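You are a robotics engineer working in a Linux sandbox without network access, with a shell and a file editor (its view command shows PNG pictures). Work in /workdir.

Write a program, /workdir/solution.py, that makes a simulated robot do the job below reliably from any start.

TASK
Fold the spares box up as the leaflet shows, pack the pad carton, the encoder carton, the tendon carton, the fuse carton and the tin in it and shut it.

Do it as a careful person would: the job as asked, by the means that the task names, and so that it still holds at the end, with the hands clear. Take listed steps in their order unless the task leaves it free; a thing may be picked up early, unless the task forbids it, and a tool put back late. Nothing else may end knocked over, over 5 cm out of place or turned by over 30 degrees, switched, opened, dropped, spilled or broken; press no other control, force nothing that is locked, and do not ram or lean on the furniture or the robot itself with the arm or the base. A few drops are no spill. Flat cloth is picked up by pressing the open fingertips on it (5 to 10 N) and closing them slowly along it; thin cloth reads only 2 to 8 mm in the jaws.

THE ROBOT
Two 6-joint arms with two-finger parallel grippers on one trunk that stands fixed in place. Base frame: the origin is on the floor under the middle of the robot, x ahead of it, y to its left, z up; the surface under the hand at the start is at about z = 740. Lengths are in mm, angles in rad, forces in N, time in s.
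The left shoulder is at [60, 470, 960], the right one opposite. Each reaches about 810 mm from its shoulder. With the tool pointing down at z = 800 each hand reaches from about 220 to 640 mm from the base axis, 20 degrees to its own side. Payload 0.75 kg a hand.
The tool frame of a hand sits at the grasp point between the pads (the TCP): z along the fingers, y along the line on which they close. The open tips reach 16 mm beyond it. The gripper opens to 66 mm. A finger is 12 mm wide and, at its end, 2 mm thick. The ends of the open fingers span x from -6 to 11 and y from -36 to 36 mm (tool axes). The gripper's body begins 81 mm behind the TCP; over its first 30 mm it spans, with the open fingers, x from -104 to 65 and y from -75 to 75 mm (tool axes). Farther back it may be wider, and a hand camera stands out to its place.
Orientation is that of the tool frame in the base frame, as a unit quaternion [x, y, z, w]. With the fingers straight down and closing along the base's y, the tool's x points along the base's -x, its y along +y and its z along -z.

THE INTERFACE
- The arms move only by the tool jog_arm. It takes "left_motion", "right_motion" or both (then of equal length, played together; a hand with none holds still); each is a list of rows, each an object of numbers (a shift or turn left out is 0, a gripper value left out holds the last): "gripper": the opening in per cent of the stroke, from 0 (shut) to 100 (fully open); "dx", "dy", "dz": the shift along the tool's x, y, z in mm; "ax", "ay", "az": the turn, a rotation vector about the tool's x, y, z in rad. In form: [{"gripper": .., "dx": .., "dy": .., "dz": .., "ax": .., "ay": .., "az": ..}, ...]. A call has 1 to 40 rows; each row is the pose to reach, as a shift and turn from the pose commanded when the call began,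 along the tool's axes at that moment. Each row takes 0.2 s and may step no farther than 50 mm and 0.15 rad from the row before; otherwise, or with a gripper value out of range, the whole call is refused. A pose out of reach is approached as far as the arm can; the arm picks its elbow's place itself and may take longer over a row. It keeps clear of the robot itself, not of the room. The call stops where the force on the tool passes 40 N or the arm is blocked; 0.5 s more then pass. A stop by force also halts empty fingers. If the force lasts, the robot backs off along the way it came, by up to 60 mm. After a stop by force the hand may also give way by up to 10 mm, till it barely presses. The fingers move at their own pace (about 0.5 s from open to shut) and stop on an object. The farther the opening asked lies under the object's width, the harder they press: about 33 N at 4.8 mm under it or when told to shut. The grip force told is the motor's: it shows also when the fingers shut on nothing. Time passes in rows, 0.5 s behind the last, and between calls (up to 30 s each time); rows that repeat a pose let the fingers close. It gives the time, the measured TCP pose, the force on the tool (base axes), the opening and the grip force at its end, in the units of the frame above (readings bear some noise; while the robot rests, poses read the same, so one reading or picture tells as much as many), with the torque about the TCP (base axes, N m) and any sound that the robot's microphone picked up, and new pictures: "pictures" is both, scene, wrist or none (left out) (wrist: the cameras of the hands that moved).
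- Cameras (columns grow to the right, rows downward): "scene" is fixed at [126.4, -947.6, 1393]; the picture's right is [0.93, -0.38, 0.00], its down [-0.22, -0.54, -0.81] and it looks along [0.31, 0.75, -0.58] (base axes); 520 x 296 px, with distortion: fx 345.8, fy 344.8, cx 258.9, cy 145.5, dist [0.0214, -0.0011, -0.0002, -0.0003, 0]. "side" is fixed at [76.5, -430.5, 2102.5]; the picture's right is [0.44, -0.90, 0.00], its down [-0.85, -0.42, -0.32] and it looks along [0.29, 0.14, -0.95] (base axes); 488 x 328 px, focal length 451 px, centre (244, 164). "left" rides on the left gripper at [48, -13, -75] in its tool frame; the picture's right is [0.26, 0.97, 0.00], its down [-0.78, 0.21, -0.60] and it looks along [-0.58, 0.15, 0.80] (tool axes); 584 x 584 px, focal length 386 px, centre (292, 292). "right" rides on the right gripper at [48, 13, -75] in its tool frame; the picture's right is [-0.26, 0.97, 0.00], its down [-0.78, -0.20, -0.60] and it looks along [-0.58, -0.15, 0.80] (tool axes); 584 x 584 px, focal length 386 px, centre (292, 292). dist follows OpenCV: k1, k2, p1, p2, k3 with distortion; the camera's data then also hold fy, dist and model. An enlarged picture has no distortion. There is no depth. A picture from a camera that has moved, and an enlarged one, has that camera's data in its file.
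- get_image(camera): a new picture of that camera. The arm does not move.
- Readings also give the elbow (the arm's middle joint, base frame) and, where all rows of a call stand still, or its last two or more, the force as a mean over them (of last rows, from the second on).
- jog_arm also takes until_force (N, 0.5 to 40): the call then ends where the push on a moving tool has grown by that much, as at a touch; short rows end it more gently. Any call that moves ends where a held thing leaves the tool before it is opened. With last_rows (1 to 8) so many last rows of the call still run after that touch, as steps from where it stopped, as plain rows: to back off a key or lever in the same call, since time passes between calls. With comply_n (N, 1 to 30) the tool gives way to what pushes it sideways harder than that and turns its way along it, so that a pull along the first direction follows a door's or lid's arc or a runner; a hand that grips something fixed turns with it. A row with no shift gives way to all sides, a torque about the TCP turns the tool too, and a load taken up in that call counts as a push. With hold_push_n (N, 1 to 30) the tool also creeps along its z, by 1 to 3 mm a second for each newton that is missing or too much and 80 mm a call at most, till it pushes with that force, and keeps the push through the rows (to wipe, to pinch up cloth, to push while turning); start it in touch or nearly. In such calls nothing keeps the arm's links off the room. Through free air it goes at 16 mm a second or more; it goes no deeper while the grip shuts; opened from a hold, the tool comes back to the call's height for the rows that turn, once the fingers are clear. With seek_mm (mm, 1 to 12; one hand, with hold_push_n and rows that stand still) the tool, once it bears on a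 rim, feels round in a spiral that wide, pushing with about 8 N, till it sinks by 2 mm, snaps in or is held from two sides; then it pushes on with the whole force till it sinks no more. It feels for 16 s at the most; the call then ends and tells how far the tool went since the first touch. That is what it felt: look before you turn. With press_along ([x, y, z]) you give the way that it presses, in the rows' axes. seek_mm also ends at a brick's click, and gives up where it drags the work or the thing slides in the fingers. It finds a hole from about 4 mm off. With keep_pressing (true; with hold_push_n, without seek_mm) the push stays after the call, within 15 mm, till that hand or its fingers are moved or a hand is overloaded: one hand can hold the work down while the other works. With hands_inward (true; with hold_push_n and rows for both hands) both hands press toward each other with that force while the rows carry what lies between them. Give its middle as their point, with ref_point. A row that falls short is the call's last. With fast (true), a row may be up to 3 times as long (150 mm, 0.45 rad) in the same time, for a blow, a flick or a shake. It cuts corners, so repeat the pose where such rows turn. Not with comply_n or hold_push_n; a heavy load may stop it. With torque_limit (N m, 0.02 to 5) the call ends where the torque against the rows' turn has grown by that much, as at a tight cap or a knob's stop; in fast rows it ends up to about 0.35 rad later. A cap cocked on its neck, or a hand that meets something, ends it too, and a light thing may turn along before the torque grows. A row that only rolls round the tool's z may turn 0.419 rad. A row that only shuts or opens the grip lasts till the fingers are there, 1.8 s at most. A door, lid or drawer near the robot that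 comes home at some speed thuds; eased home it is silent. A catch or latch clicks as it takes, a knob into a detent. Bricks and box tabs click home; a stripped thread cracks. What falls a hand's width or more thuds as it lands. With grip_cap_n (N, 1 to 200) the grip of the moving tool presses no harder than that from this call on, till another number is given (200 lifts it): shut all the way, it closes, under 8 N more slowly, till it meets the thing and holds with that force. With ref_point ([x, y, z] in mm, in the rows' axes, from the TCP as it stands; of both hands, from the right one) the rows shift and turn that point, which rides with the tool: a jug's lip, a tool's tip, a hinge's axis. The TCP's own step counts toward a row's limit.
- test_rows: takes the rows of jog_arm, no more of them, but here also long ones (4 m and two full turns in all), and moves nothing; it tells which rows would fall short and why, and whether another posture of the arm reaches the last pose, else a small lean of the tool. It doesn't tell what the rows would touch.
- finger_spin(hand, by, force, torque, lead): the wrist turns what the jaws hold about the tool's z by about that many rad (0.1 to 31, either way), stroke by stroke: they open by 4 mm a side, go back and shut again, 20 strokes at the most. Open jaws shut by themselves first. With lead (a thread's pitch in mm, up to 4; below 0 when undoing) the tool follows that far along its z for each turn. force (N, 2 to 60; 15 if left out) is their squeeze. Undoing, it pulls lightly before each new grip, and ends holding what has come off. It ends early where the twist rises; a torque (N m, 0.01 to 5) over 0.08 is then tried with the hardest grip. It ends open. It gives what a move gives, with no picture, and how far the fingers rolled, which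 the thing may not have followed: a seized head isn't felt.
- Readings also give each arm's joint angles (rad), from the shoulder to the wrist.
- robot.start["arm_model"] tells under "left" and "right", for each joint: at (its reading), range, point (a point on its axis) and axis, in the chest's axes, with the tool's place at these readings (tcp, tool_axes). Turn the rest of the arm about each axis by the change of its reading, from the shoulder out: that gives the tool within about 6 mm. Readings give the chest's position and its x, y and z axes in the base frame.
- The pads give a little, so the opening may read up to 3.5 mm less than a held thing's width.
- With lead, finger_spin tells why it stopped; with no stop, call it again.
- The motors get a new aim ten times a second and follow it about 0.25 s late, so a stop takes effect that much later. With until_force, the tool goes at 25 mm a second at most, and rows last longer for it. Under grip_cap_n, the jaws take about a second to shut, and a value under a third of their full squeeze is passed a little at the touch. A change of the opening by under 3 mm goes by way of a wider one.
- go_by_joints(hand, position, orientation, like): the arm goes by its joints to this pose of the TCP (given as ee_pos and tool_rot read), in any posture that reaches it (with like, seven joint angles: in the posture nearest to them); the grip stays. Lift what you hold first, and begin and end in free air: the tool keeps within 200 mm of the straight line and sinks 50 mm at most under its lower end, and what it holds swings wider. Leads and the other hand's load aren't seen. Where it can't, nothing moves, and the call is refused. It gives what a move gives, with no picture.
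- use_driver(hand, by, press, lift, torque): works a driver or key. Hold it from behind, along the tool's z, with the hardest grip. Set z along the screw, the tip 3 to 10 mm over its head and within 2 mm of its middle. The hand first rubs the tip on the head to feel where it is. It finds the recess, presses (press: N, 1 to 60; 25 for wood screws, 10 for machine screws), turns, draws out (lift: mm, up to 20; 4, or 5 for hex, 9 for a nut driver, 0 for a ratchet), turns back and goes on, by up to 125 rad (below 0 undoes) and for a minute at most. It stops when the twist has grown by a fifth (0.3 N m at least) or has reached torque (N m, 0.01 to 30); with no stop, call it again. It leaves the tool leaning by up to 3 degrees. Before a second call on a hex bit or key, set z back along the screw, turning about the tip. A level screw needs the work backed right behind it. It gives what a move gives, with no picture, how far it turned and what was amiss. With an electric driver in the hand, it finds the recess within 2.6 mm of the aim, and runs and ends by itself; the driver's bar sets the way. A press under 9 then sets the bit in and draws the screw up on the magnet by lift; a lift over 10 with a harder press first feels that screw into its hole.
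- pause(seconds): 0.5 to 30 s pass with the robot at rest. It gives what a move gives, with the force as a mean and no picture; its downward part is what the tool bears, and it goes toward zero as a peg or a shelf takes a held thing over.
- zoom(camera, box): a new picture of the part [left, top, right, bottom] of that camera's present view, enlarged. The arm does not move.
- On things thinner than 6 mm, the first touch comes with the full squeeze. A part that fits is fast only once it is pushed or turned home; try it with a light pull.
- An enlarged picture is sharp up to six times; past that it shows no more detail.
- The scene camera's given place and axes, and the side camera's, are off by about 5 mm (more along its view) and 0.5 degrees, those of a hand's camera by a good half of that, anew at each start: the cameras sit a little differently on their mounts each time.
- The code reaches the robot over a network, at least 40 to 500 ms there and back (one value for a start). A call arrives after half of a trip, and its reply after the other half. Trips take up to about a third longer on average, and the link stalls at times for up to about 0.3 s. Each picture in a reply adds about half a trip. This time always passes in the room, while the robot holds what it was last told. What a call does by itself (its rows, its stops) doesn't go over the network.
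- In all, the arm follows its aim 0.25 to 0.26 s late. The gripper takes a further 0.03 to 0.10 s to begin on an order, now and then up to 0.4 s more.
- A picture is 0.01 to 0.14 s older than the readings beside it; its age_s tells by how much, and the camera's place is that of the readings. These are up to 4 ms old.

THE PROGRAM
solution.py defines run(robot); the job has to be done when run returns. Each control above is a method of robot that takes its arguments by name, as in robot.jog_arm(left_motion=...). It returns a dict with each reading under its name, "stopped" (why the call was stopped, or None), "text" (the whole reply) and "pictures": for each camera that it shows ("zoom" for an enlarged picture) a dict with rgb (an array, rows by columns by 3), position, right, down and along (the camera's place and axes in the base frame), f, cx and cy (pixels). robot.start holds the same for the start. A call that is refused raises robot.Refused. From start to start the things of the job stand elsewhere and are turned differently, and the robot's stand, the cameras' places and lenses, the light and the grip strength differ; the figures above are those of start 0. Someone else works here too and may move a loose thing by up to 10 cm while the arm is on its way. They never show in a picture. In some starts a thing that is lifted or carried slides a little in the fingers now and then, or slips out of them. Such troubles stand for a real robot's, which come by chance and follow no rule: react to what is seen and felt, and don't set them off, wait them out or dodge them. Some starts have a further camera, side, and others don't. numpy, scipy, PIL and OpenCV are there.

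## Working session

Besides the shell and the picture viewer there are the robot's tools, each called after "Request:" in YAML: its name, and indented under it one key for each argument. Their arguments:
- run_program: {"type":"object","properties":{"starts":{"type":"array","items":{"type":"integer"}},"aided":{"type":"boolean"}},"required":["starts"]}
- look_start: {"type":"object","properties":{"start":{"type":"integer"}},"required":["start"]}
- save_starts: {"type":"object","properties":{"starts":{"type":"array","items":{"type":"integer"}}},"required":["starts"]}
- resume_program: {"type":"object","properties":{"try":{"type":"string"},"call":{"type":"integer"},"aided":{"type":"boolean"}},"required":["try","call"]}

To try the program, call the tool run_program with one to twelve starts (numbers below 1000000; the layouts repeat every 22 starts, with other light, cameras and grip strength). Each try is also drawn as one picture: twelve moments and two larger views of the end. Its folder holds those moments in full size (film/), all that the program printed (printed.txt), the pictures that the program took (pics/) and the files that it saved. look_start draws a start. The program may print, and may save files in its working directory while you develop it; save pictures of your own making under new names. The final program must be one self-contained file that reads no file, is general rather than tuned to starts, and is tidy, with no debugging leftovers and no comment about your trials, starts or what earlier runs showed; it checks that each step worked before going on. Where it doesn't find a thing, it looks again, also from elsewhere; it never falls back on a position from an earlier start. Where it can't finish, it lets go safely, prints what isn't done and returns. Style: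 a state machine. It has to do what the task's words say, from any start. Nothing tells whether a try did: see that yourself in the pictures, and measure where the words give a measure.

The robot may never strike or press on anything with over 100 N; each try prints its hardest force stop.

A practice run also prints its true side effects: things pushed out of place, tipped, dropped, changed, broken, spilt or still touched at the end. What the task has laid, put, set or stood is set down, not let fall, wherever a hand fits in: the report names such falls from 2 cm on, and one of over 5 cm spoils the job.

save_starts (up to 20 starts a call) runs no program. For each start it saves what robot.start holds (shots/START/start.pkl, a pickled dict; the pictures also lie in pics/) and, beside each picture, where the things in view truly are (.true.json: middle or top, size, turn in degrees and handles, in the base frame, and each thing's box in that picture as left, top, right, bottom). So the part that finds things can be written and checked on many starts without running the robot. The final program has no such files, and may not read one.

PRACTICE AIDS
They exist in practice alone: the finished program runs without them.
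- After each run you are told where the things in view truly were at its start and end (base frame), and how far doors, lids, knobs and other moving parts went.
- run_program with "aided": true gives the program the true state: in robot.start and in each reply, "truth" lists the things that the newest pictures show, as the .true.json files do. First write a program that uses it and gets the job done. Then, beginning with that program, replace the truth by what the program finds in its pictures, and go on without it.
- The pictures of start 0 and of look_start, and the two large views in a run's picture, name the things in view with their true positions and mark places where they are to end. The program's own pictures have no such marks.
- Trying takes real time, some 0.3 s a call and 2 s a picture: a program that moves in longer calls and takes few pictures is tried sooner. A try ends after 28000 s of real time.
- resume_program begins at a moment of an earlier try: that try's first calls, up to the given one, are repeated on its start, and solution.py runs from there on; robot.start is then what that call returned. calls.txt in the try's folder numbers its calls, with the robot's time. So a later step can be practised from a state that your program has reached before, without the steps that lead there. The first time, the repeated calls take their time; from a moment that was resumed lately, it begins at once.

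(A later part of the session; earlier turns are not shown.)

Request:
run_program:
  starts: [72,74,75,76,77,78,79,81,82,84,85,86]
  aided: true

```text
start 72: the program ran to its end; ended at 1420 s after 777 calls; force stops 1, the hardest at 40 N; side effects: none; picture: runs/085_start72/film.png
truly, at the start (base frame, mm): spares box middle [298.0, -95.0, 741.0], turned 179.0 degrees; pad carton middle [347.0, 42.0, 752.0], turned 13.0 degrees; spares box inside top [298.0, -97.0, 743.0], turned 179.0 degrees; encoder carton middle [342.0, 181.0, 750.0], turned 88.0 degrees; tendon carton middle [472.0, 109.0, 749.0], turned -129.0 degrees; fuse carton middle [510.0, 32.0, 749.0], turned 48.0 degrees; tin middle [556.0, 110.0, 749.0], turned -86.0 degrees; spares box left back ear middle [403.0, -209.0, 741.0], turned to 0.0 degrees (shut 90.0, open 0.0); spares box left side middle [405.0, -97.0, 741.0], turned to 0.0 degrees (shut 90.0, open 0.0); spares box back wall middle [296.0, -207.0, 741.0], turned to -0.0 degrees (shut 90.0, open 0.0); spares box left lid wing middle [390.0, -320.0, 741.0], turned to 0.0 degrees (shut 90.0, open 0.0); spares box lid middle [293.0, -314.0, 741.0], turned to 0.0 degrees (shut 90.0, open 0.0); spares box right back ear middle [189.0, -204.0, 741.0], turned to 0.0 degrees (shut 90.0, open 0.0); spares box left front ear middle [407.0, 15.0, 741.0], turned to 0.0 degrees (shut 90.0, open 0.0); spares box right side middle [191.0, -93.0, 741.0], turned to -0.0 degrees (shut 90.0, open 0.0); spares box front wall middle [300.0, 17.0, 741.0], turned to -0.0 degrees (shut 90.0, open 0.0)
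truly, at the end (base frame, mm): spares box middle [367.0, -23.0, 741.0], turned -180.0 degrees; pad carton middle [331.0, -67.0, 752.0], turned 91.0 degrees; spares box inside top [367.0, -25.0, 743.0], turned -180.0 degrees; encoder carton middle [398.0, -80.0, 753.0], turned 91.0 degrees; tendon carton middle [331.0, 9.0, 752.0], turned 91.0 degrees; fuse carton middle [393.0, 19.0, 752.0], turned 179.0 degrees; tin middle [396.0, -28.0, 752.0], turned -146.0 degrees; tennis ball middle [335.0, -631.0, 777.0], turned -80.0 degrees; small white tray middle [335.0, -631.0, 751.0], turned -80.0 degrees; spares box back wall middle [367.0, -110.0, 767.0], turned to 89.6 degrees (shut 90.0, open 0.0); spares box right back ear middle [314.0, -107.0, 767.0], turned to 89.6 degrees (shut 90.0, open 0.0); spares box left back ear middle [420.0, -107.0, 767.0], turned to 89.6 degrees (shut 90.0, open 0.0); spares box wall top middle [367.0, 60.0, 793.0], turned to 80.9 degrees (shut 90.0, open 0.0); spares box front wall middle [367.0, 64.0, 767.0], turned to 89.5 degrees (shut 90.0, open 0.0); spares box right front ear middle [315.0, 60.0, 767.0], turned to 89.6 degrees (shut 90.0, open 0.0); spares box inner wall middle [367.0, 56.0, 768.0], turned to 98.2 degrees (shut 90.0, open 0.0)
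truly, parts that move: spares box left back ear turns from 90 (shut) to 0 (open) degrees: 0 at the start, -6.1 to 150.1 on the way, 89.6 at the end; spares box left side turns from 90 (shut) to 0 (open) degrees: 0 at the start, 0 to 137.6 on the way, 89.5 at the end; spares box back wall turns from 90 (shut) to 0 (open) degrees: -0 at the start, -0.8 to 90.5 on the way, 89.6 at the end; spares box left lid wing turns from 90 (shut) to 0 (open) degrees: 0 at the start, 0 to 163.1 on the way, 91.1 at the end; spares box lid turns from 90 (shut) to 0 (open) degrees: 0 at the start, -1 to 92.7 on the way, 92.7 at the end; spares box right back ear turns from 90 (shut) to 0 (open) degrees: 0 at the start, -13.3 to 150.4 on the way, 89.6 at the end; spares box left front ear turns from 90 (shut) to 0 (open) degrees: 0 at the start, -6.1 to 148.8 on the way, 89.6 at the end; spares box right side turns from 90 (shut) to 0 (open) degrees: -0 at the start, -0 to 141 on the way, 89.5 at the end
Trouble with the lid's wings and flap: stopped in row 9 (right hand): the force on the tool passed its limit at 40 N (the readings are from after the stop); the commanded pose is now the measured one.
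Trouble with the lid's wings and flap: the right hand has not got the card.
The box is folded, packed and shut.

start 74: the program ran to its end; ended at 1434 s after 781 calls; force stops 1, the hardest at 40 N; side effects: none; picture: runs/085_start74/film.png
truly, at the start (base frame, mm): spares box middle [391.0, -302.0, 742.0], turned 175.0 degrees; pad carton middle [405.0, 127.0, 749.0], turned 98.0 degrees; spares box inside top [391.0, -303.0, 743.0], turned 175.0 degrees; encoder carton middle [332.0, -40.0, 750.0], turned -93.0 degrees; tendon carton middle [459.0, -50.0, 749.0], turned -121.0 degrees; fuse carton middle [598.0, 90.0, 749.0], turned -162.0 degrees; tin middle [597.0, -19.0, 749.0], turned 109.0 degrees; spares box front wall middle [401.0, -190.0, 742.0], turned to -0.0 degrees (shut 90.0, open 0.0); spares box right front ear middle [294.0, -180.0, 742.0], turned to -0.0 degrees (shut 90.0, open 0.0); spares box wall top middle [403.0, -161.0, 742.0], turned to -0.0 degrees (shut 90.0, open 0.0); spares box inner wall middle [406.0, -133.0, 742.0], turned to 0.0 degrees (shut 90.0, open 0.0); spares box right side middle [284.0, -292.0, 742.0], turned to -0.0 degrees (shut 90.0, open 0.0); spares box left front ear middle [507.0, -199.0, 742.0], turned to -0.0 degrees (shut 90.0, open 0.0); spares box left side middle [498.0, -311.0, 742.0], turned to -0.0 degrees (shut 90.0, open 0.0); spares box back wall middle [381.0, -413.0, 742.0], turned to -0.1 degrees (shut 90.0, open 0.0); spares box right back ear middle [274.0, -403.0, 742.0], turned to -0.0 degrees (shut 90.0, open 0.0)
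truly, at the end (base frame, mm): spares box middle [395.0, -30.0, 741.0], turned -175.0 degrees; pad carton middle [367.0, -70.0, 752.0], turned 95.0 degrees; spares box inside top [395.0, -32.0, 743.0], turned -175.0 degrees; encoder carton middle [428.0, -80.0, 753.0], turned -86.0 degrees; tendon carton middle [360.0, 3.0, 752.0], turned -85.0 degrees; fuse carton middle [418.0, 14.0, 752.0], turned -175.0 degrees; tin middle [423.0, -27.0, 752.0], turned 141.0 degrees; spares box back wall middle [402.0, -116.0, 767.0], turned to 89.4 degrees (shut 90.0, open 0.0); spares box left back ear middle [455.0, -108.0, 767.0], turned to 90.0 degrees (shut 90.0, open 0.0); spares box wall top middle [388.0, 53.0, 793.0], turned to 75.1 degrees (shut 90.0, open 0.0); spares box front wall middle [388.0, 57.0, 767.0], turned to 89.7 degrees (shut 90.0, open 0.0); spares box right front ear middle [336.0, 49.0, 767.0], turned to 89.6 degrees (shut 90.0, open 0.0); spares box inner wall middle [388.0, 50.0, 769.0], turned to 103.8 degrees (shut 90.0, open 0.0); spares box lid middle [395.0, -35.0, 789.0], turned to 92.9 degrees (shut 90.0, open 0.0); spares box left front ear middle [440.0, 58.0, 767.0], turned to 89.6 degrees (shut 90.0, open 0.0); spares box right lid wing middle [318.0, -39.0, 769.0], turned to 89.8 degrees (shut 90.0, open 0.0)
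truly, parts that move: spares box front wall turns from 90 (shut) to 0 (open) degrees: -0 at the start, -0.2 to 90.5 on the way, 89.7 at the end; spares box right front ear turns from 90 (shut) to 0 (open) degrees: -0 at the start, -11.7 to 150 on the way, 89.6 at the end; spares box wall top turns from 90 (shut) to 0 (open) degrees: -0 at the start, -0 to 79.5 on the way, 75.1 at the end; spares box inner wall turns from 90 (shut) to 0 (open) degrees: 0 at the start, 0 to 120.1 on the way, 103.8 at the end; spares box right side turns from 90 (shut) to 0 (open) degrees: -0 at the start, -0 to 140.2 on the way, 89.5 at the end; spares box left front ear turns from 90 (shut) to 0 (open) degrees: -0 at the start, -10.7 to 148.9 on the way, 89.6 at the end; spares box left side turns from 90 (shut) to 0 (open) degrees: -0 at the start, -0 to 141.5 on the way, 89.5 at the end; spares box back wall turns from 90 (shut) to 0 (open) degrees: -0.1 at the start, -0.8 to 90.5 on the way, 89.4 at the end
Trouble with the side walls: the tendon carton is not where it was.
Trouble with the lid's wings and flap: the right hand has not got the card.
Trouble with the lid's wings and flap: stopped in row 9 (right hand): the force on the tool passed its limit at 40 N (the readings are from after the stop); the commanded pose is now the measured one.
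The box is folded, packed and shut.

start 75: the program ran to its end; ended at 1768 s after 852 calls; force stops 0; side effects: none; picture: runs/085_start75/film.png
truly, at the start (base frame, mm): spares box middle [463.0, -95.0, 741.0], turned -148.0 degrees; pad carton middle [331.0, 226.0, 749.0], turned 51.0 degrees; spares box inside top [464.0, -97.0, 743.0], turned -148.0 degrees; encoder carton middle [486.0, 315.0, 750.0], turned -170.0 degrees; tendon carton middle [711.0, 259.0, 749.0], turned 135.0 degrees; fuse carton middle [324.0, 130.0, 749.0], turned 73.0 degrees; tin middle [412.0, 277.0, 749.0], turned -93.0 degrees; spares box right front ear middle [313.0, -56.0, 741.0], turned to -0.0 degrees (shut 90.0, open 0.0); spares box inner wall middle [374.0, 49.0, 741.0], turned to -0.0 degrees (shut 90.0, open 0.0); spares box wall top middle [389.0, 25.0, 741.0], turned to -0.0 degrees (shut 90.0, open 0.0); spares box front wall middle [404.0, 0.0, 741.0], turned to -0.0 degrees (shut 90.0, open 0.0); spares box right side middle [372.0, -151.0, 741.0], turned to -0.0 degrees (shut 90.0, open 0.0); spares box left front ear middle [495.0, 57.0, 741.0], turned to -0.0 degrees (shut 90.0, open 0.0); spares box left side middle [554.0, -39.0, 741.0], turned to -0.0 degrees (shut 90.0, open 0.0); spares box right back ear middle [431.0, -247.0, 741.0], turned to 0.0 degrees (shut 90.0, open 0.0); spares box back wall middle [522.0, -191.0, 741.0], turned to -0.0 degrees (shut 90.0, open 0.0)
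truly, at the end (base frame, mm): spares box middle [387.0, -30.0, 741.0], turned 176.0 degrees; pad carton middle [351.0, -70.0, 752.0], turned -94.0 degrees; spares box inside top [387.0, -32.0, 743.0], turned 176.0 degrees; encoder carton middle [413.0, -83.0, 753.0], turned 86.0 degrees; tendon carton middle [352.0, 5.0, 752.0], turned 86.0 degrees; fuse carton middle [415.0, 11.0, 752.0], turned -2.0 degrees; tin middle [413.0, -35.0, 752.0], turned -6.0 degrees; tennis ball middle [595.0, -499.0, 777.0], turned -61.0 degrees; spares box back wall middle [381.0, -118.0, 767.0], turned to 87.9 degrees (shut 90.0, open 0.0); spares box right back ear middle [328.0, -110.0, 767.0], turned to 90.2 degrees (shut 90.0, open 0.0); small white tray middle [595.0, -499.0, 751.0], turned -61.0 degrees; spares box left back ear middle [434.0, -117.0, 767.0], turned to 90.2 degrees (shut 90.0, open 0.0); servo motor middle [382.0, -720.0, 762.0], turned 80.0 degrees; spares box wall top middle [393.0, 53.0, 793.0], turned to 75.5 degrees (shut 90.0, open 0.0); spares box right front ear middle [340.0, 57.0, 767.0], turned to 89.6 degrees (shut 90.0, open 0.0); spares box front wall middle [393.0, 56.0, 767.0], turned to 89.6 degrees (shut 90.0, open 0.0)
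truly, parts that move: spares box right front ear turns from 90 (shut) to 0 (open) degrees: -0 at the start, -18.3 to 150.2 on the way, 89.6 at the end; spares box inner wall turns from 90 (shut) to 0 (open) degrees: -0 at the start, -0 to 123.9 on the way, 103.4 at the end; spares box wall top turns from 90 (shut) to 0 (open) degrees: -0 at the start, -1.7 to 79.8 on the way, 75.5 at the end; spares box front wall turns from 90 (shut) to 0 (open) degrees: -0 at the start, -0.2 to 90.9 on the way, 89.6 at the end; spares box right side turns from 90 (shut) to 0 (open) degrees: -0 at the start, -0 to 142.9 on the way, 89.6 at the end; spares box left front ear turns from 90 (shut) to 0 (open) degrees: -0 at the start, -11.7 to 149.6 on the way, 89.6 at the end; spares box left side turns from 90 (shut) to 0 (open) degrees: -0 at the start, -0 to 142 on the way, 89.6 at the end; spares box right back ear turns from 90 (shut) to 0 (open) degrees: 0 at the start, -18.3 to 150.2 on the way, 90.2 at the end
The box is folded, packed and shut.

start 76: the program ran to its end; ended at 1012 s after 500 calls; force stops 0; side effects: none; picture: runs/085_start76/film.png
truly, at the start (base frame, mm): spares box middle [396.0, -192.0, 742.0], turned 177.0 degrees; pad carton middle [521.0, 144.0, 749.0], turned 28.0 degrees; spares box inside top [396.0, -193.0, 743.0], turned 177.0 degrees; encoder carton middle [545.0, 33.0, 750.0], turned 103.0 degrees; tendon carton middle [413.0, 146.0, 749.0], turned 61.0 degrees; fuse carton middle [420.0, 72.0, 749.0], turned -86.0 degrees; tin middle [311.0, 68.0, 749.0], turned 23.0 degrees; spares box right front ear middle [296.0, -73.0, 742.0], turned to -0.0 degrees (shut 90.0, open 0.0); spares box front wall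 middle [403.0, -80.0, 742.0], turned to -0.0 degrees (shut 90.0, open 0.0); spares box right side middle [289.0, -185.0, 742.0], turned to -0.0 degrees (shut 90.0, open 0.0); spares box wall top middle [405.0, -51.0, 742.0], turned to -0.0 degrees (shut 90.0, open 0.0); spares box inner wall middle [407.0, -22.0, 742.0], turned to 0.0 degrees (shut 90.0, open 0.0); spares box left front ear middle [510.0, -86.0, 742.0], turned to -0.0 degrees (shut 90.0, open 0.0); spares box right back ear middle [283.0, -297.0, 742.0], turned to -0.0 degrees (shut 90.0, open 0.0); spares box left side middle [503.0, -198.0, 742.0], turned to -0.0 degrees (shut 90.0, open 0.0); spares box back wall middle [389.0, -304.0, 742.0], turned to -0.1 degrees (shut 90.0, open 0.0)
truly, at the end (base frame, mm): spares box middle [370.0, -34.0, 742.0], turned 180.0 degrees; pad carton middle [590.0, 144.0, 749.0], turned -29.0 degrees; spares box inside top [370.0, -36.0, 743.0], turned 180.0 degrees; encoder carton middle [225.0, 159.0, 750.0], turned 3.0 degrees; tendon carton middle [586.0, -22.0, 749.0], turned 20.0 degrees; fuse carton middle [560.0, -457.0, 749.0], turned -167.0 degrees; tin middle [557.0, -397.0, 749.0], turned 22.0 degrees; spares box lid flap middle [369.0, -356.0, 742.0], turned to 0.2 degrees (shut 90.0, open 0.0); spares box lid middle [369.0, -253.0, 741.0], turned to 0.0 degrees (shut 90.0, open 0.0); spares box right lid wing middle [272.0, -256.0, 742.0], turned to 0.2 degrees (shut 90.0, open 0.0); spares box left lid wing middle [466.0, -257.0, 742.0], turned to 0.5 degrees (shut 90.0, open 0.0); spares box back wall middle [370.0, -146.0, 742.0], turned to -0.0 degrees (shut 90.0, open 0.0); tennis ball middle [521.0, -620.0, 777.0], turned -119.0 degrees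; spares box right back ear middle [316.0, -120.0, 768.0], turned to 85.4 degrees (shut 90.0, open 0.0); spares box left back ear middle [423.0, -120.0, 768.0], turned to 84.9 degrees (shut 90.0, open 0.0); small white tray middle [521.0, -620.0, 751.0], turned -119.0 degrees
truly, parts that move: spares box right front ear turns from 90 (shut) to 0 (open) degrees: -0 at the start, -13.4 to 150.8 on the way, 89.6 at the end; spares box front wall turns from 90 (shut) to 0 (open) degrees: -0 at the start, -0.2 to 89.9 on the way, 89.5 at the end; spares box right side turns from 90 (shut) to 0 (open) degrees: -0 at the start, -0 to 141.1 on the way, 88.8 at the end; spares box wall top turns from 90 (shut) to 0 (open) degrees: -0 at the start, -0 to 80.4 on the way, 79.3 at the end; spares box inner wall turns from 90 (shut) to 0 (open) degrees: 0 at the start, 0 to 108.7 on the way, 99.7 at the end; spares box left front ear turns from 90 (shut) to 0 (open) degrees: -0 at the start, -8.4 to 148 on the way, 89.6 at the end; spares box right back ear turns from 90 (shut) to 0 (open) degrees: -0 at the start, -13.4 to 150.7 on the way, 85.4 at the end; spares box left side turns from 90 (shut) to 0 (open) degrees: -0 at the start, -0 to 138.6 on the way, 88.7 at the end
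Trouble with the side walls: the tendon carton is not where it was.
Trouble with the side walls: the right hand has not got the card.
Trouble with the lid's wings and flap: the box does not look as it should.
Trouble with the lid's wings and flap: the box does not look as it should.
Trouble with the lid's wings and flap: the box does not look as it should.
Trouble with the lid's wings and flap: the box does not look as it should.
Trouble with the lid's wings and flap: the box does not look as it should.

start 77: the program ran to its end; ended at 814 s after 422 calls; force stops 0; side effects: none; picture: runs/085_start77/film.png
truly, at the start (base frame, mm): spares box middle [474.0, -125.0, 742.0], turned -176.0 degrees; pad carton middle [642.0, 170.0, 749.0], turned 169.0 degrees; spares box inside top [474.0, -126.0, 743.0], turned -176.0 degrees; encoder carton middle [318.0, 96.0, 750.0], turned -162.0 degrees; tendon carton middle [449.0, 133.0, 749.0], turned -173.0 degrees; fuse carton middle [557.0, 153.0, 749.0], turned -40.0 degrees; tin middle [341.0, -12.0, 752.0], turned 161.0 degrees; spares box inner wall middle [462.0, 44.0, 742.0], turned to -0.0 degrees (shut 90.0, open 0.0); spares box wall top middle [464.0, 16.0, 741.0], turned to -0.0 degrees (shut 90.0, open 0.0); spares box right side middle [367.0, -132.0, 741.0], turned to -0.0 degrees (shut 90.0, open 0.0); spares box right front ear middle [360.0, -20.0, 741.0], turned to -0.0 degrees (shut 90.0, open 0.0); spares box front wall middle [466.0, -13.0, 741.0], turned to 0.0 degrees (shut 90.0, open 0.0); spares box right back ear middle [375.0, -244.0, 741.0], turned to 0.0 degrees (shut 90.0, open 0.0); spares box left front ear middle [573.0, -5.0, 741.0], turned to 0.0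 degrees (shut 90.0, open 0.0); spares box back wall middle [482.0, -237.0, 742.0], turned to -0.0 degrees (shut 90.0, open 0.0); spares box right lid wing middle [393.0, -354.0, 741.0], turned to 0.0 degrees (shut 90.0, open 0.0)
truly, at the end (base frame, mm): spares box middle [378.0, -46.0, 741.0], turned 175.0 degrees; pad carton middle [642.0, 170.0, 749.0], turned 169.0 degrees; spares box inside top [378.0, -48.0, 743.0], turned 175.0 degrees; encoder carton middle [509.0, 214.0, 750.0], turned -142.0 degrees; tendon carton middle [661.0, 229.0, 749.0], turned 171.0 degrees; fuse carton middle [557.0, 153.0, 749.0], turned -40.0 degrees; tin middle [653.0, -429.0, 749.0], turned 161.0 degrees; spares box lid flap middle [351.0, -366.0, 742.0], turned to 0.0 degrees (shut 90.0, open 0.0); spares box wall top middle [385.0, 37.0, 793.0], turned to 78.0 degrees (shut 90.0, open 0.0); spares box right front ear middle [333.0, 42.0, 768.0], turned to 89.6 degrees (shut 90.0, open 0.0); spares box lid middle [360.0, -264.0, 741.0], turned to -0.0 degrees (shut 90.0, open 0.0); spares box right side middle [297.0, -39.0, 767.0], turned to 88.8 degrees (shut 90.0, open 0.0); spares box right lid wing middle [263.0, -260.0, 742.0], turned to 0.1 degrees (shut 90.0, open 0.0); spares box left lid wing middle [456.0, -276.0, 742.0], turned to 0.3 degrees (shut 90.0, open 0.0); spares box inner wall middle [385.0, 33.0, 769.0], turned to 101.0 degrees (shut 90.0, open 0.0); spares box front wall middle [386.0, 41.0, 767.0], turned to 89.6 degrees (shut 90.0, open 0.0)
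truly, parts that move: spares box inner wall turns from 90 (shut) to 0 (open) degrees: -0 at the start, -0 to 122 on the way, 101 at the end; spares box wall top turns from 90 (shut) to 0 (open) degrees: -0 at the start, -0.1 to 79.4 on the way, 78 at the end; spares box right side turns from 90 (shut) to 0 (open) degrees: -0 at the start, -0 to 141.3 on the way, 88.8 at the end; spares box right front ear turns from 90 (shut) to 0 (open) degrees: -0 at the start, -14 to 149.7 on the way, 89.6 at the end; spares box front wall turns from 90 (shut) to 0 (open) degrees: 0 at the start, -0.2 to 91.3 on the way, 89.6 at the end; spares box right back ear turns from 90 (shut) to 0 (open) degrees: 0 at the start, -13.9 to 149.9 on the way, 84.9 at the end; spares box left front ear turns from 90 (shut) to 0 (open) degrees: 0 at the start, -8 to 148.8 on the way, 89.6 at the end; spares box back wall turns from 90 (shut) to 0 (open) degrees: -0 at the start, -1.2 to 0.8 on the way, 0 at the end
Trouble with the lid's wings and flap: no hand can reach the work.
Trouble with the lid's wings and flap: no hand can reach the work.
Trouble with the lid's wings and flap: no hand can reach the work.
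Trouble with the lid's wings and flap: no hand can reach the work.
Trouble with the lid's wings and flap: no hand can reach the work.
Trouble with the lid's wings and flap: no hand can reach the work.
Trouble with the lid's wings and flap: no hand can reach the work.

start 78: the program ran to its end; ended at 978 s after 479 calls; force stops 0; side effects: none; picture: runs/085_start78/film.png
truly, at the start (base frame, mm): spares box middle [316.0, -248.0, 741.0], turned -167.0 degrees; pad carton middle [461.0, -43.0, 749.0], turned 80.0 degrees; spares box inside top [316.0, -250.0, 743.0], turned -167.0 degrees; encoder carton middle [548.0, -48.0, 750.0], turned -55.0 degrees; tendon carton middle [556.0, 137.0, 749.0], turned 51.0 degrees; fuse carton middle [345.0, 54.0, 749.0], turned 64.0 degrees; tin middle [639.0, 80.0, 749.0], turned 49.0 degrees; spares box left side middle [420.0, -224.0, 741.0], turned to -0.0 degrees (shut 90.0, open 0.0); spares box left front ear middle [395.0, -115.0, 741.0], turned to -0.0 degrees (shut 90.0, open 0.0); spares box front wall middle [290.0, -139.0, 741.0], turned to -0.0 degrees (shut 90.0, open 0.0); spares box wall top middle [284.0, -111.0, 741.0], turned to -0.0 degrees (shut 90.0, open 0.0); spares box inner wall middle [277.0, -83.0, 741.0], turned to -0.0 degrees (shut 90.0, open 0.0); spares box left back ear middle [446.0, -333.0, 741.0], turned to 0.0 degrees (shut 90.0, open 0.0); spares box back wall middle [342.0, -358.0, 741.0], turned to -0.0 degrees (shut 90.0, open 0.0); spares box right side middle [212.0, -273.0, 741.0], turned to -0.0 degrees (shut 90.0, open 0.0); spares box right front ear middle [186.0, -163.0, 741.0], turned to -0.0 degrees (shut 90.0, open 0.0)
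truly, at the end (base frame, mm): spares box middle [373.0, -46.0, 741.0], turned 175.0 degrees; pad carton middle [586.0, -302.0, 749.0], turned 79.0 degrees; spares box inside top [373.0, -47.0, 743.0], turned 175.0 degrees; encoder carton middle [567.0, -211.0, 750.0], turned -35.0 degrees; tendon carton middle [556.0, 137.0, 749.0], turned 51.0 degrees; fuse carton middle [569.0, -405.0, 749.0], turned 69.0 degrees; tin middle [639.0, 80.0, 749.0], turned 49.0 degrees; spares box lid flap middle [347.0, -366.0, 742.0], turned to 0.0 degrees (shut 90.0, open 0.0); spares box lid middle [355.0, -264.0, 741.0], turned to -0.0 degrees (shut 90.0, open 0.0); spares box right lid wing middle [258.0, -260.0, 742.0], turned to 0.2 degrees (shut 90.0, open 0.0); spares box left lid wing middle [451.0, -275.0, 742.0], turned to 0.5 degrees (shut 90.0, open 0.0); spares box back wall middle [364.0, -158.0, 741.0], turned to 0.0 degrees (shut 90.0, open 0.0); spares box right back ear middle [312.0, -127.0, 768.0], turned to 84.8 degrees (shut 90.0, open 0.0); spares box left back ear middle [419.0, -136.0, 768.0], turned to 84.9 degrees (shut 90.0, open 0.0); tennis ball middle [522.0, -665.0, 777.0], turned -50.0 degrees; small white tray middle [522.0, -665.0, 751.0], turned -50.0 degrees
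truly, parts that move: spares box left side turns from 90 (shut) to 0 (open) degrees: -0 at the start, -0 to 141.2 on the way, 88.8 at the end; spares box left front ear turns from 90 (shut) to 0 (open) degrees: -0 at the start, -10.2 to 149.6 on the way, 89.6 at the end; spares box front wall turns from 90 (shut) to 0 (open) degrees: -0 at the start, -0.2 to 91.1 on the way, 89.5 at the end; spares box wall top turns from 90 (shut) to 0 (open) degrees: -0 at the start, -0.1 to 96.7 on the way, 80.5 at the end; spares box inner wall turns from 90 (shut) to 0 (open) degrees: -0 at the start, -4.6 to 109.4 on the way, 98.5 at the end; spares box left back ear turns from 90 (shut) to 0 (open) degrees: 0 at the start, -10.4 to 150.5 on the way, 84.9 at the end; spares box back wall turns from 90 (shut) to 0 (open) degrees: -0 at the start, -1 to 0.3 on the way, 0 at the end; spares box right side turns from 90 (shut) to 0 (open) degrees: -0 at the start, -0 to 143 on the way, 88.8 at the end
Trouble with the front wall: the box does not look as it should.
Trouble with the lid's wings and flap: no hand can reach the work.
Trouble with the lid's wings and flap: no hand can reach the work.
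Trouble with the lid's wings and flap: no hand can reach the work.
Trouble with the lid's wings and flap: no hand can reach the work.
Trouble with the lid's wings and flap: no hand can reach the work.
Trouble with the lid's wings and flap: no hand can reach the work.

start 79: the program ran to its end; ended at 1309 s after 770 calls; force stops 0; side effects: none; picture: runs/085_start79/film.png
truly, at the start (base frame, mm): spares box middle [285.0, -163.0, 741.0], turned 147.0 degrees; pad carton middle [392.0, 73.0, 749.0], turned 100.0 degrees; spares box inside top [284.0, -165.0, 743.0], turned 147.0 degrees; encoder carton middle [519.0, 187.0, 750.0], turned 30.0 degrees; tendon carton middle [626.0, 92.0, 749.0], turned -134.0 degrees; fuse carton middle [287.0, 175.0, 749.0], turned 130.0 degrees; tin middle [489.0, -14.0, 749.0], turned 124.0 degrees; spares box left side middle [374.0, -222.0, 741.0], turned to -0.0 degrees (shut 90.0, open 0.0); spares box left front ear middle [436.0, -128.0, 741.0], turned to -0.0 degrees (shut 90.0, open 0.0); spares box front wall middle [347.0, -69.0, 741.0], turned to -0.0 degrees (shut 90.0, open 0.0); spares box left back ear middle [313.0, -315.0, 741.0], turned to 0.0 degrees (shut 90.0, open 0.0); spares box wall top middle [363.0, -45.0, 741.0], turned to -0.0 degrees (shut 90.0, open 0.0); spares box back wall middle [223.0, -257.0, 741.0], turned to -0.0 degrees (shut 90.0, open 0.0); spares box inner wall middle [378.0, -22.0, 741.0], turned to -0.0 degrees (shut 90.0, open 0.0); spares box right side middle [196.0, -104.0, 741.0], turned to 0.0 degrees (shut 90.0, open 0.0); spares box right front ear middle [258.0, -10.0, 741.0], turned to -0.0 degrees (shut 90.0, open 0.0)
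truly, at the end (base frame, mm): spares box middle [374.0, -39.0, 741.0], turned -180.0 degrees; pad carton middle [341.0, -81.0, 752.0], turned 90.0 degrees; spares box inside top [374.0, -41.0, 743.0], turned -180.0 degrees; encoder carton middle [403.0, -92.0, 753.0], turned -90.0 degrees; tendon carton middle [339.0, -7.0, 752.0], turned 91.0 degrees; fuse carton middle [400.0, 5.0, 752.0], turned -179.0 degrees; tin middle [401.0, -38.0, 752.0], turned 170.0 degrees; tennis ball middle [304.0, -661.0, 777.0], turned -64.0 degrees; small white tray middle [304.0, -661.0, 751.0], turned -64.0 degrees; spares box back wall middle [375.0, -127.0, 767.0], turned to 87.7 degrees (shut 90.0, open 0.0); spares box left back ear middle [428.0, -122.0, 767.0], turned to 89.4 degrees (shut 90.0, open 0.0); spares box wall top middle [373.0, 45.0, 793.0], turned to 79.4 degrees (shut 90.0, open 0.0); spares box lid middle [374.0, -46.0, 790.0], turned to 94.0 degrees (shut 90.0, open 0.0); spares box front wall middle [373.0, 48.0, 767.0], turned to 89.5 degrees (shut 90.0, open 0.0); spares box right front ear middle [321.0, 44.0, 767.0], turned to 89.6 degrees (shut 90.0, open 0.0); spares box inner wall middle [373.0, 41.0, 769.0], turned to 99.7 degrees (shut 90.0, open 0.0)
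truly, parts that move: spares box left side turns from 90 (shut) to 0 (open) degrees: -0 at the start, -0 to 141.5 on the way, 89.5 at the end; spares box left front ear turns from 90 (shut) to 0 (open) degrees: -0 at the start, -10.6 to 149 on the way, 89.6 at the end; spares box front wall turns from 90 (shut) to 0 (open) degrees: -0 at the start, -0.2 to 89.9 on the way, 89.5 at the end; spares box left back ear turns from 90 (shut) to 0 (open) degrees: 0 at the start, -10.8 to 150.4 on the way, 89.4 at the end; spares box wall top turns from 90 (shut) to 0 (open) degrees: -0 at the start, -0.1 to 93.2 on the way, 79.4 at the end; spares box back wall turns from 90 (shut) to 0 (open) degrees: -0 at the start, -1.3 to 90.5 on the way, 87.7 at the end; spares box inner wall turns from 90 (shut) to 0 (open) degrees: -0 at the start, -4.5 to 109.1 on the way, 99.7 at the end; spares box right side turns from 90 (shut) to 0 (open) degrees: 0 at the start, 0 to 144.7 on the way, 89.5 at the end
Trouble with the lid's wings and flap: the right hand has not got the card.
The box is folded, packed and shut.

start 81: the program ran to its end; ended at 1609 s after 756 calls; force stops 1, the hardest at 40 N; side effects: none; picture: runs/085_start81/film.png
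truly, at the start (base frame, mm): spares box middle [412.0, -226.0, 741.0], turned -151.0 degrees; pad carton middle [287.0, 0.0, 749.0], turned 167.0 degrees; spares box inside top [413.0, -228.0, 743.0], turned -151.0 degrees; encoder carton middle [380.0, 30.0, 750.0], turned -39.0 degrees; tendon carton middle [416.0, 139.0, 749.0], turned 126.0 degrees; fuse carton middle [547.0, 55.0, 749.0], turned 31.0 degrees; tin middle [607.0, -98.0, 749.0], turned -127.0 degrees; spares box back wall middle [467.0, -324.0, 741.0], turned to -0.0 degrees (shut 90.0, open 0.0); spares box right back ear middle [373.0, -376.0, 741.0], turned to 0.0 degrees (shut 90.0, open 0.0); spares box lid middle [519.0, -417.0, 741.0], turned to 0.0 degrees (shut 90.0, open 0.0); spares box inner wall middle [329.0, -78.0, 741.0], turned to -0.0 degrees (shut 90.0, open 0.0); spares box right lid wing middle [436.0, -468.0, 741.0], turned to 0.0 degrees (shut 90.0, open 0.0); spares box left back ear middle [560.0, -271.0, 741.0], turned to 0.0 degrees (shut 90.0, open 0.0); spares box right side middle [318.0, -278.0, 741.0], turned to -0.0 degrees (shut 90.0, open 0.0); spares box wall top middle [343.0, -103.0, 741.0], turned to -0.0 degrees (shut 90.0, open 0.0); spares box left front ear middle [451.0, -76.0, 741.0], turned to -0.0 degrees (shut 90.0, open 0.0)
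truly, at the end (base frame, mm): spares box middle [366.0, -36.0, 741.0], turned 180.0 degrees; pad carton middle [333.0, -77.0, 752.0], turned 90.0 degrees; spares box inside top [366.0, -38.0, 743.0], turned 180.0 degrees; encoder carton middle [396.0, -86.0, 753.0], turned -88.0 degrees; fuse carton middle [394.0, 7.0, 752.0], turned 0.0 degrees; tin middle [394.0, -31.0, 752.0], turned -66.0 degrees; spares box back wall middle [365.0, -124.0, 767.0], turned to 87.6 degrees (shut 90.0, open 0.0); spares box right back ear middle [312.0, -119.0, 767.0], turned to 89.5 degrees (shut 90.0, open 0.0); spares box left back ear middle [419.0, -119.0, 767.0], turned to 89.4 degrees (shut 90.0, open 0.0); tennis ball middle [428.0, -706.0, 777.0], turned -75.0 degrees; small white tray middle [428.0, -706.0, 751.0], turned -75.0 degrees; spares box wall top middle [366.0, 48.0, 793.0], turned to 74.6 degrees (shut 90.0, open 0.0); spares box lid middle [366.0, -43.0, 790.0], turned to 94.1 degrees (shut 90.0, open 0.0); spares box front wall middle [366.0, 51.0, 767.0], turned to 89.7 degrees (shut 90.0, open 0.0); spares box right front ear middle [313.0, 48.0, 767.0], turned to 89.6 degrees (shut 90.0, open 0.0); spares box inner wall middle [366.0, 44.0, 769.0], turned to 104.3 degrees (shut 90.0, open 0.0)
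truly, parts that move: spares box back wall turns from 90 (shut) to 0 (open) degrees: -0 at the start, -0.7 to 90.5 on the way, 87.6 at the end; spares box right back ear turns from 90 (shut) to 0 (open) degrees: 0 at the start, -14.9 to 150.6 on the way, 89.5 at the end; spares box lid turns from 90 (shut) to 0 (open) degrees: 0 at the start, -0.9 to 94.1 on the way, 94.1 at the end; spares box inner wall turns from 90 (shut) to 0 (open) degrees: -0 at the start, -0.1 to 124.5 on the way, 104.3 at the end; spares box right lid wing turns from 90 (shut) to 0 (open) degrees: 0 at the start, 0 to 162.1 on the way, 91.5 at the end; spares box left back ear turns from 90 (shut) to 0 (open) degrees: 0 at the start, -6.3 to 150 on the way, 89.4 at the end; spares box right side turns from 90 (shut) to 0 (open) degrees: -0 at the start, -0 to 141.8 on the way, 89.6 at the end; spares box wall top turns from 90 (shut) to 0 (open) degrees: -0 at the start, -0.1 to 79.8 on the way, 74.6 at the end
Trouble with the lid's wings and flap: stopped in row 8 (right hand): the force on the tool passed its limit at 40 N (the readings are from after the stop); the commanded pose is now the measured one.
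The box is folded, packed and shut.

start 82: the program ran to its end; ended at 1715 s after 756 calls; force stops 0; side effects: none; picture: runs/085_start82/film.png
truly, at the start (base frame, mm): spares box middle [404.0, -60.0, 741.0], turned 152.0 degrees; pad carton middle [316.0, 250.0, 749.0], turned 56.0 degrees; spares box inside top [403.0, -62.0, 743.0], turned 152.0 degrees; encoder carton middle [524.0, 183.0, 750.0], turned -6.0 degrees; tendon carton middle [423.0, 242.0, 749.0], turned 64.0 degrees; fuse carton middle [689.0, 152.0, 749.0], turned 33.0 degrees; tin middle [523.0, 282.0, 749.0], turned -175.0 degrees; spares box right side middle [310.0, -9.0, 741.0], turned to -0.0 degrees (shut 90.0, open 0.0); spares box back wall middle [351.0, -159.0, 741.0], turned to -0.0 degrees (shut 90.0, open 0.0); spares box right back ear middle [257.0, -107.0, 741.0], turned to 0.0 degrees (shut 90.0, open 0.0); spares box front wall middle [458.0, 39.0, 741.0], turned to -0.0 degrees (shut 90.0, open 0.0); spares box right front ear middle [364.0, 90.0, 741.0], turned to -0.0 degrees (shut 90.0, open 0.0); spares box left side middle [498.0, -111.0, 741.0], turned to -0.0 degrees (shut 90.0, open 0.0); spares box wall top middle [471.0, 64.0, 741.0], turned to -0.0 degrees (shut 90.0, open 0.0); spares box left back ear middle [445.0, -209.0, 741.0], turned to 0.0 degrees (shut 90.0, open 0.0); spares box inner wall middle [485.0, 89.0, 741.0], turned to -0.0 degrees (shut 90.0, open 0.0)
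truly, at the end (base frame, mm): spares box middle [379.0, -31.0, 741.0], turned 179.0 degrees; pad carton middle [346.0, -74.0, 752.0], turned 89.0 degrees; spares box inside top [379.0, -33.0, 743.0], turned 179.0 degrees; encoder carton middle [408.0, -85.0, 753.0], turned -92.0 degrees; tendon carton middle [343.0, 4.0, 752.0], turned 91.0 degrees; fuse carton middle [405.0, 12.0, 752.0], turned -1.0 degrees; tin middle [406.0, -31.0, 752.0], turned 154.0 degrees; tennis ball middle [399.0, -545.0, 777.0], turned -118.0 degrees; small white tray middle [399.0, -545.0, 751.0], turned -118.0 degrees; spares box back wall middle [377.0, -119.0, 767.0], turned to 87.9 degrees (shut 90.0, open 0.0); spares box right back ear middle [324.0, -113.0, 767.0], turned to 90.1 degrees (shut 90.0, open 0.0); spares box left back ear middle [430.0, -115.0, 767.0], turned to 90.1 degrees (shut 90.0, open 0.0); spares box wall top middle [381.0, 52.0, 793.0], turned to 82.2 degrees (shut 90.0, open 0.0); spares box right front ear middle [328.0, 53.0, 767.0], turned to 89.6 degrees (shut 90.0, open 0.0); spares box front wall middle [381.0, 56.0, 767.0], turned to 89.6 degrees (shut 90.0, open 0.0); spares box lid middle [379.0, -38.0, 789.0], turned to 94.4 degrees (shut 90.0, open 0.0)
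truly, parts that move: spares box right side turns from 90 (shut) to 0 (open) degrees: -0 at the start, -0 to 141.1 on the way, 89.6 at the end; spares box back wall turns from 90 (shut) to 0 (open) degrees: -0 at the start, -0.8 to 90.5 on the way, 87.9 at the end; spares box right back ear turns from 90 (shut) to 0 (open) degrees: 0 at the start, -13.5 to 150.3 on the way, 90.1 at the end; spares box front wall turns from 90 (shut) to 0 (open) degrees: -0 at the start, -0.2 to 90.9 on the way, 89.6 at the end; spares box right front ear turns from 90 (shut) to 0 (open) degrees: -0 at the start, -13.5 to 150.7 on the way, 89.6 at the end; spares box left side turns from 90 (shut) to 0 (open) degrees: -0 at the start, -0 to 138.3 on the way, 89.6 at the end; spares box wall top turns from 90 (shut) to 0 (open) degrees: -0 at the start, -0 to 96.6 on the way, 82.2 at the end; spares box left back ear turns from 90 (shut) to 0 (open) degrees: 0 at the start, -7.5 to 151.3 on the way, 90.1 at the end
Trouble with the side walls: the right hand has not got the card.
Trouble with the side walls: the right hand has not got the card.
Trouble with the side walls: the right hand has not got the card.
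The box is folded, packed and shut.

start 84: the program ran to its end; ended at 1003 s after 467 calls; force stops 0; side effects: none; picture: runs/085_start84/film.png
truly, at the start (base frame, mm): spares box middle [440.0, -136.0, 741.0], turned 157.0 degrees; pad carton middle [453.0, 40.0, 752.0], turned -98.0 degrees; spares box inside top [439.0, -138.0, 743.0], turned 157.0 degrees; encoder carton middle [539.0, 115.0, 750.0], turned -148.0 degrees; tendon carton middle [578.0, 31.0, 751.0], turned -95.0 degrees; fuse carton middle [299.0, 157.0, 749.0], turned -32.0 degrees; tin middle [660.0, 116.0, 749.0], turned -15.0 degrees; spares box right side middle [342.0, -94.0, 741.0], turned to 0.0 degrees (shut 90.0, open 0.0); spares box right back ear middle [298.0, -197.0, 741.0], turned to 0.0 degrees (shut 90.0, open 0.0); spares box back wall middle [396.0, -240.0, 741.0], turned to 0.0 degrees (shut 90.0, open 0.0); spares box right front ear middle [386.0, 9.0, 742.0], turned to -0.0 degrees (shut 90.0, open 0.0); spares box right lid wing middle [264.0, -303.0, 741.0], turned to 0.0 degrees (shut 90.0, open 0.0); spares box front wall middle [484.0, -33.0, 741.0], turned to -0.0 degrees (shut 90.0, open 0.0); spares box lid middle [354.0, -338.0, 741.0], turned to 0.0 degrees (shut 90.0, open 0.0); spares box wall top middle [496.0, -7.0, 741.0], turned to 0.0 degrees (shut 90.0, open 0.0); spares box left side middle [539.0, -178.0, 741.0], turned to -0.0 degrees (shut 90.0, open 0.0)
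truly, at the end (base frame, mm): spares box middle [376.0, -47.0, 741.0], turned -178.0 degrees; pad carton middle [573.0, -397.0, 749.0], turned -97.0 degrees; spares box inside top [376.0, -48.0, 743.0], turned -178.0 degrees; encoder carton middle [570.0, 151.0, 750.0], turned -147.0 degrees; tendon carton middle [288.0, 221.0, 749.0], turned -19.0 degrees; fuse carton middle [527.0, 207.0, 749.0], turned -32.0 degrees; tin middle [660.0, 116.0, 749.0], turned -15.0 degrees; spares box lid flap middle [387.0, -368.0, 742.0], turned to 0.0 degrees (shut 90.0, open 0.0); spares box right lid wing middle [287.0, -272.0, 742.0], turned to 0.2 degrees (shut 90.0, open 0.0); spares box lid middle [384.0, -266.0, 742.0], turned to -0.0 degrees (shut 90.0, open 0.0); spares box left lid wing middle [480.0, -266.0, 742.0], turned to 0.4 degrees (shut 90.0, open 0.0); spares box right back ear middle [326.0, -134.0, 768.0], turned to 85.9 degrees (shut 90.0, open 0.0); spares box back wall middle [380.0, -159.0, 742.0], turned to 0.0 degrees (shut 90.0, open 0.0); spares box left back ear middle [433.0, -130.0, 768.0], turned to 86.1 degrees (shut 90.0, open 0.0); spares box right side middle [294.0, -49.0, 767.0], turned to 88.8 degrees (shut 90.0, open 0.0); spares box wall top middle [374.0, 37.0, 793.0], turned to 79.1 degrees (shut 90.0, open 0.0)
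truly, parts that move: spares box right side turns from 90 (shut) to 0 (open) degrees: 0 at the start, 0 to 145.3 on the way, 88.8 at the end; spares box right back ear turns from 90 (shut) to 0 (open) degrees: 0 at the start, -24.9 to 150.6 on the way, 85.9 at the end; spares box back wall turns from 90 (shut) to 0 (open) degrees: 0 at the start, -0.6 to 1 on the way, 0 at the end; spares box right front ear turns from 90 (shut) to 0 (open) degrees: -0 at the start, -24.9 to 150.2 on the way, 89.6 at the end; spares box right lid wing turns from 90 (shut) to 0 (open) degrees: 0 at the start, 0 to 0.2 on the way, 0.2 at the end; spares box front wall turns from 90 (shut) to 0 (open) degrees: -0 at the start, -0.8 to 90.5 on the way, 89.5 at the end; spares box lid turns from 90 (shut) to 0 (open) degrees: 0 at the start, 0 to 0.4 on the way, -0 at the end; spares box wall top turns from 90 (shut) to 0 (open) degrees: 0 at the start, -0.1 to 80.4 on the way, 79.1 at the end
Trouble with the lid's wings and flap: the box does not look as it should.
Trouble with the lid's wings and flap: the box does not look as it should.
Trouble with the lid's wings and flap: the box does not look as it should.
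Trouble with the lid's wings and flap: the box does not look as it should.
Trouble with the lid's wings and flap: the box does not look as it should.
Trouble with the lid's wings and flap: the box does not look as it should.
Trouble with the lid's wings and flap: the box does not look as it should.

start 85: the program ran to its end; ended at 1467 s after 800 calls; force stops 0; side effects: none; picture: runs/085_start85/film.png
truly, at the start (base frame, mm): spares box middle [444.0, -112.0, 741.0], turned -169.0 degrees; pad carton middle [274.0, 191.0, 749.0], turned -86.0 degrees; spares box inside top [444.0, -114.0, 743.0], turned -169.0 degrees; encoder carton middle [431.0, 142.0, 750.0], turned -111.0 degrees; tendon carton middle [523.0, 132.0, 749.0], turned -149.0 degrees; fuse carton middle [433.0, 221.0, 749.0], turned 100.0 degrees; tin middle [617.0, 96.0, 749.0], turned 91.0 degrees; spares box right side middle [339.0, -132.0, 741.0], turned to -0.0 degrees (shut 90.0, open 0.0); spares box right front ear middle [318.0, -22.0, 741.0], turned to -0.0 degrees (shut 90.0, open 0.0); spares box front wall middle [423.0, -2.0, 741.0], turned to -0.0 degrees (shut 90.0, open 0.0); spares box right back ear middle [359.0, -242.0, 741.0], turned to 0.0 degrees (shut 90.0, open 0.0); spares box wall top middle [418.0, 26.0, 741.0], turned to -0.0 degrees (shut 90.0, open 0.0); spares box back wall middle [465.0, -223.0, 741.0], turned to -0.0 degrees (shut 90.0, open 0.0); spares box inner wall middle [413.0, 54.0, 741.0], turned to -0.0 degrees (shut 90.0, open 0.0); spares box left side middle [549.0, -93.0, 741.0], turned to -0.0 degrees (shut 90.0, open 0.0); spares box left front ear middle [528.0, 18.0, 741.0], turned to -0.0 degrees (shut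 90.0, open 0.0)
truly, at the end (base frame, mm): spares box middle [375.0, -46.0, 741.0], turned -178.0 degrees; pad carton middle [343.0, -97.0, 752.0], turned 93.0 degrees; spares box inside top [375.0, -48.0, 743.0], turned -178.0 degrees; encoder carton middle [406.0, -96.0, 753.0], turned -87.0 degrees; tendon carton middle [341.0, -17.0, 752.0], turned 92.0 degrees; fuse carton middle [399.0, -4.0, 752.0], turned 3.0 degrees; tin middle [402.0, -42.0, 752.0], turned 63.0 degrees; spares box back wall middle [378.0, -134.0, 767.0], turned to 87.7 degrees (shut 90.0, open 0.0); tennis ball middle [469.0, -657.0, 777.0], turned -57.0 degrees; spares box left back ear middle [431.0, -127.0, 767.0], turned to 90.1 degrees (shut 90.0, open 0.0); small white tray middle [469.0, -657.0, 751.0], turned -57.0 degrees; spares box lid middle [375.0, -53.0, 789.0], turned to 94.6 degrees (shut 90.0, open 0.0); spares box wall top middle [371.0, 37.0, 793.0], turned to 74.4 degrees (shut 90.0, open 0.0); spares box right lid wing middle [298.0, -54.0, 769.0], turned to 89.7 degrees (shut 90.0, open 0.0); spares box right side middle [293.0, -50.0, 767.0], turned to 89.6 degrees (shut 90.0, open 0.0); spares box front wall middle [371.0, 40.0, 767.0], turned to 89.7 degrees (shut 90.0, open 0.0)
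truly, parts that move: spares box right side turns from 90 (shut) to 0 (open) degrees: -0 at the start, -0 to 142.4 on the way, 89.6 at the end; spares box right front ear turns from 90 (shut) to 0 (open) degrees: -0 at the start, -16.9 to 150 on the way, 89.6 at the end; spares box front wall turns from 90 (shut) to 0 (open) degrees: -0 at the start, -1.1 to 92.5 on the way, 89.7 at the end; spares box right back ear turns from 90 (shut) to 0 (open) degrees: 0 at the start, -16.8 to 150.7 on the way, 90 at the end; spares box wall top turns from 90 (shut) to 0 (open) degrees: -0 at the start, -0.1 to 80 on the way, 74.4 at the end; spares box back wall turns from 90 (shut) to 0 (open) degrees: -0 at the start, -0.7 to 90.5 on the way, 87.7 at the end; spares box inner wall turns from 90 (shut) to 0 (open) degrees: -0 at the start, -0 to 122.1 on the way, 104.5 at the end; spares box left side turns from 90 (shut) to 0 (open) degrees: -0 at the start, -0 to 140.7 on the way, 89.6 at the end
Trouble with the side walls: the pad carton is not where it was.
The box is folded, packed and shut.

start 86: the program ran to its end; ended at 1333 s after 740 calls; force stops 1, the hardest at 40 N; side effects: none; picture: runs/085_start86/film.png
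truly, at the start (base frame, mm): spares box middle [465.0, -214.0, 741.0], turned -171.0 degrees; pad carton middle [328.0, 23.0, 749.0], turned -135.0 degrees; spares box inside top [466.0, -216.0, 743.0], turned -171.0 degrees; encoder carton middle [360.0, 120.0, 750.0], turned -105.0 degrees; tendon carton middle [510.0, 48.0, 749.0], turned 91.0 degrees; fuse carton middle [593.0, 119.0, 749.0], turned -142.0 degrees; tin middle [566.0, -1.0, 749.0], turned 178.0 degrees; spares box right side middle [360.0, -232.0, 741.0], turned to -0.0 degrees (shut 90.0, open 0.0); spares box right front ear middle [341.0, -121.0, 741.0], turned to -0.0 degrees (shut 90.0, open 0.0); spares box front wall middle [447.0, -104.0, 741.0], turned to -0.0 degrees (shut 90.0, open 0.0); spares box wall top middle [442.0, -75.0, 741.0], turned to -0.0 degrees (shut 90.0, open 0.0); spares box right back ear middle [378.0, -342.0, 741.0], turned to 0.0 degrees (shut 90.0, open 0.0); spares box inner wall middle [437.0, -47.0, 741.0], turned to -0.0 degrees (shut 90.0, open 0.0); spares box back wall middle [484.0, -325.0, 741.0], turned to -0.0 degrees (shut 90.0, open 0.0); spares box left side middle [571.0, -197.0, 741.0], turned to -0.0 degrees (shut 90.0, open 0.0); spares box left front ear middle [552.0, -86.0, 741.0], turned to -0.0 degrees (shut 90.0, open 0.0)
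truly, at the end (base frame, mm): spares box middle [380.0, -23.0, 741.0], turned 176.0 degrees; pad carton middle [344.0, -59.0, 752.0], turned -93.0 degrees; spares box inside top [380.0, -25.0, 743.0], turned 176.0 degrees; encoder carton middle [405.0, -77.0, 753.0], turned -93.0 degrees; tendon carton middle [349.0, 19.0, 752.0], turned 86.0 degrees; fuse carton middle [411.0, 19.0, 752.0], turned 178.0 degrees; tin middle [406.0, -28.0, 752.0], turned 84.0 degrees; spares box back wall middle [374.0, -110.0, 767.0], turned to 88.6 degrees (shut 90.0, open 0.0); tennis ball middle [401.0, -689.0, 777.0], turned -106.0 degrees; spares box right back ear middle [321.0, -102.0, 767.0], turned to 89.5 degrees (shut 90.0, open 0.0); spares box left back ear middle [427.0, -110.0, 767.0], turned to 90.0 degrees (shut 90.0, open 0.0); small white tray middle [401.0, -689.0, 751.0], turned -106.0 degrees; spares box wall top middle [386.0, 60.0, 793.0], turned to 75.6 degrees (shut 90.0, open 0.0); spares box right front ear middle [334.0, 64.0, 767.0], turned to 89.6 degrees (shut 90.0, open 0.0); spares box front wall middle [387.0, 63.0, 767.0], turned to 89.6 degrees (shut 90.0, open 0.0); spares box inner wall middle [386.0, 56.0, 769.0], turned to 103.4 degrees (shut 90.0, open 0.0)
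truly, parts that move: spares box right side turns from 90 (shut) to 0 (open) degrees: -0 at the start, -0 to 141.2 on the way, 89.5 at the end; spares box right front ear turns from 90 (shut) to 0 (open) degrees: -0 at the start, -13.6 to 150.6 on the way, 89.6 at the end; spares box front wall turns from 90 (shut) to 0 (open) degrees: -0 at the start, -0.2 to 90.5 on the way, 89.6 at the end; spares box wall top turns from 90 (shut) to 0 (open) degrees: -0 at the start, -0.1 to 79.8 on the way, 75.6 at the end; spares box right back ear turns from 90 (shut) to 0 (open) degrees: 0 at the start, -13.6 to 150.4 on the way, 89.5 at the end; spares box inner wall turns from 90 (shut) to 0 (open) degrees: -0 at the start, -0 to 123.3 on the way, 103.4 at the end; spares box back wall turns from 90 (shut) to 0 (open) degrees: -0 at the start, -1.1 to 90.5 on the way, 88.6 at the end; spares box left side turns from 90 (shut) to 0 (open) degrees: -0 at the start, -0 to 138.2 on the way, 89.5 at the end
Trouble with the lid's wings and flap: stopped in row 10 (right hand): the force on the tool passed its limit at 40 N (the readings are from after the stop); the commanded pose is now the measured one.
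The box is folded, packed and shut.
```

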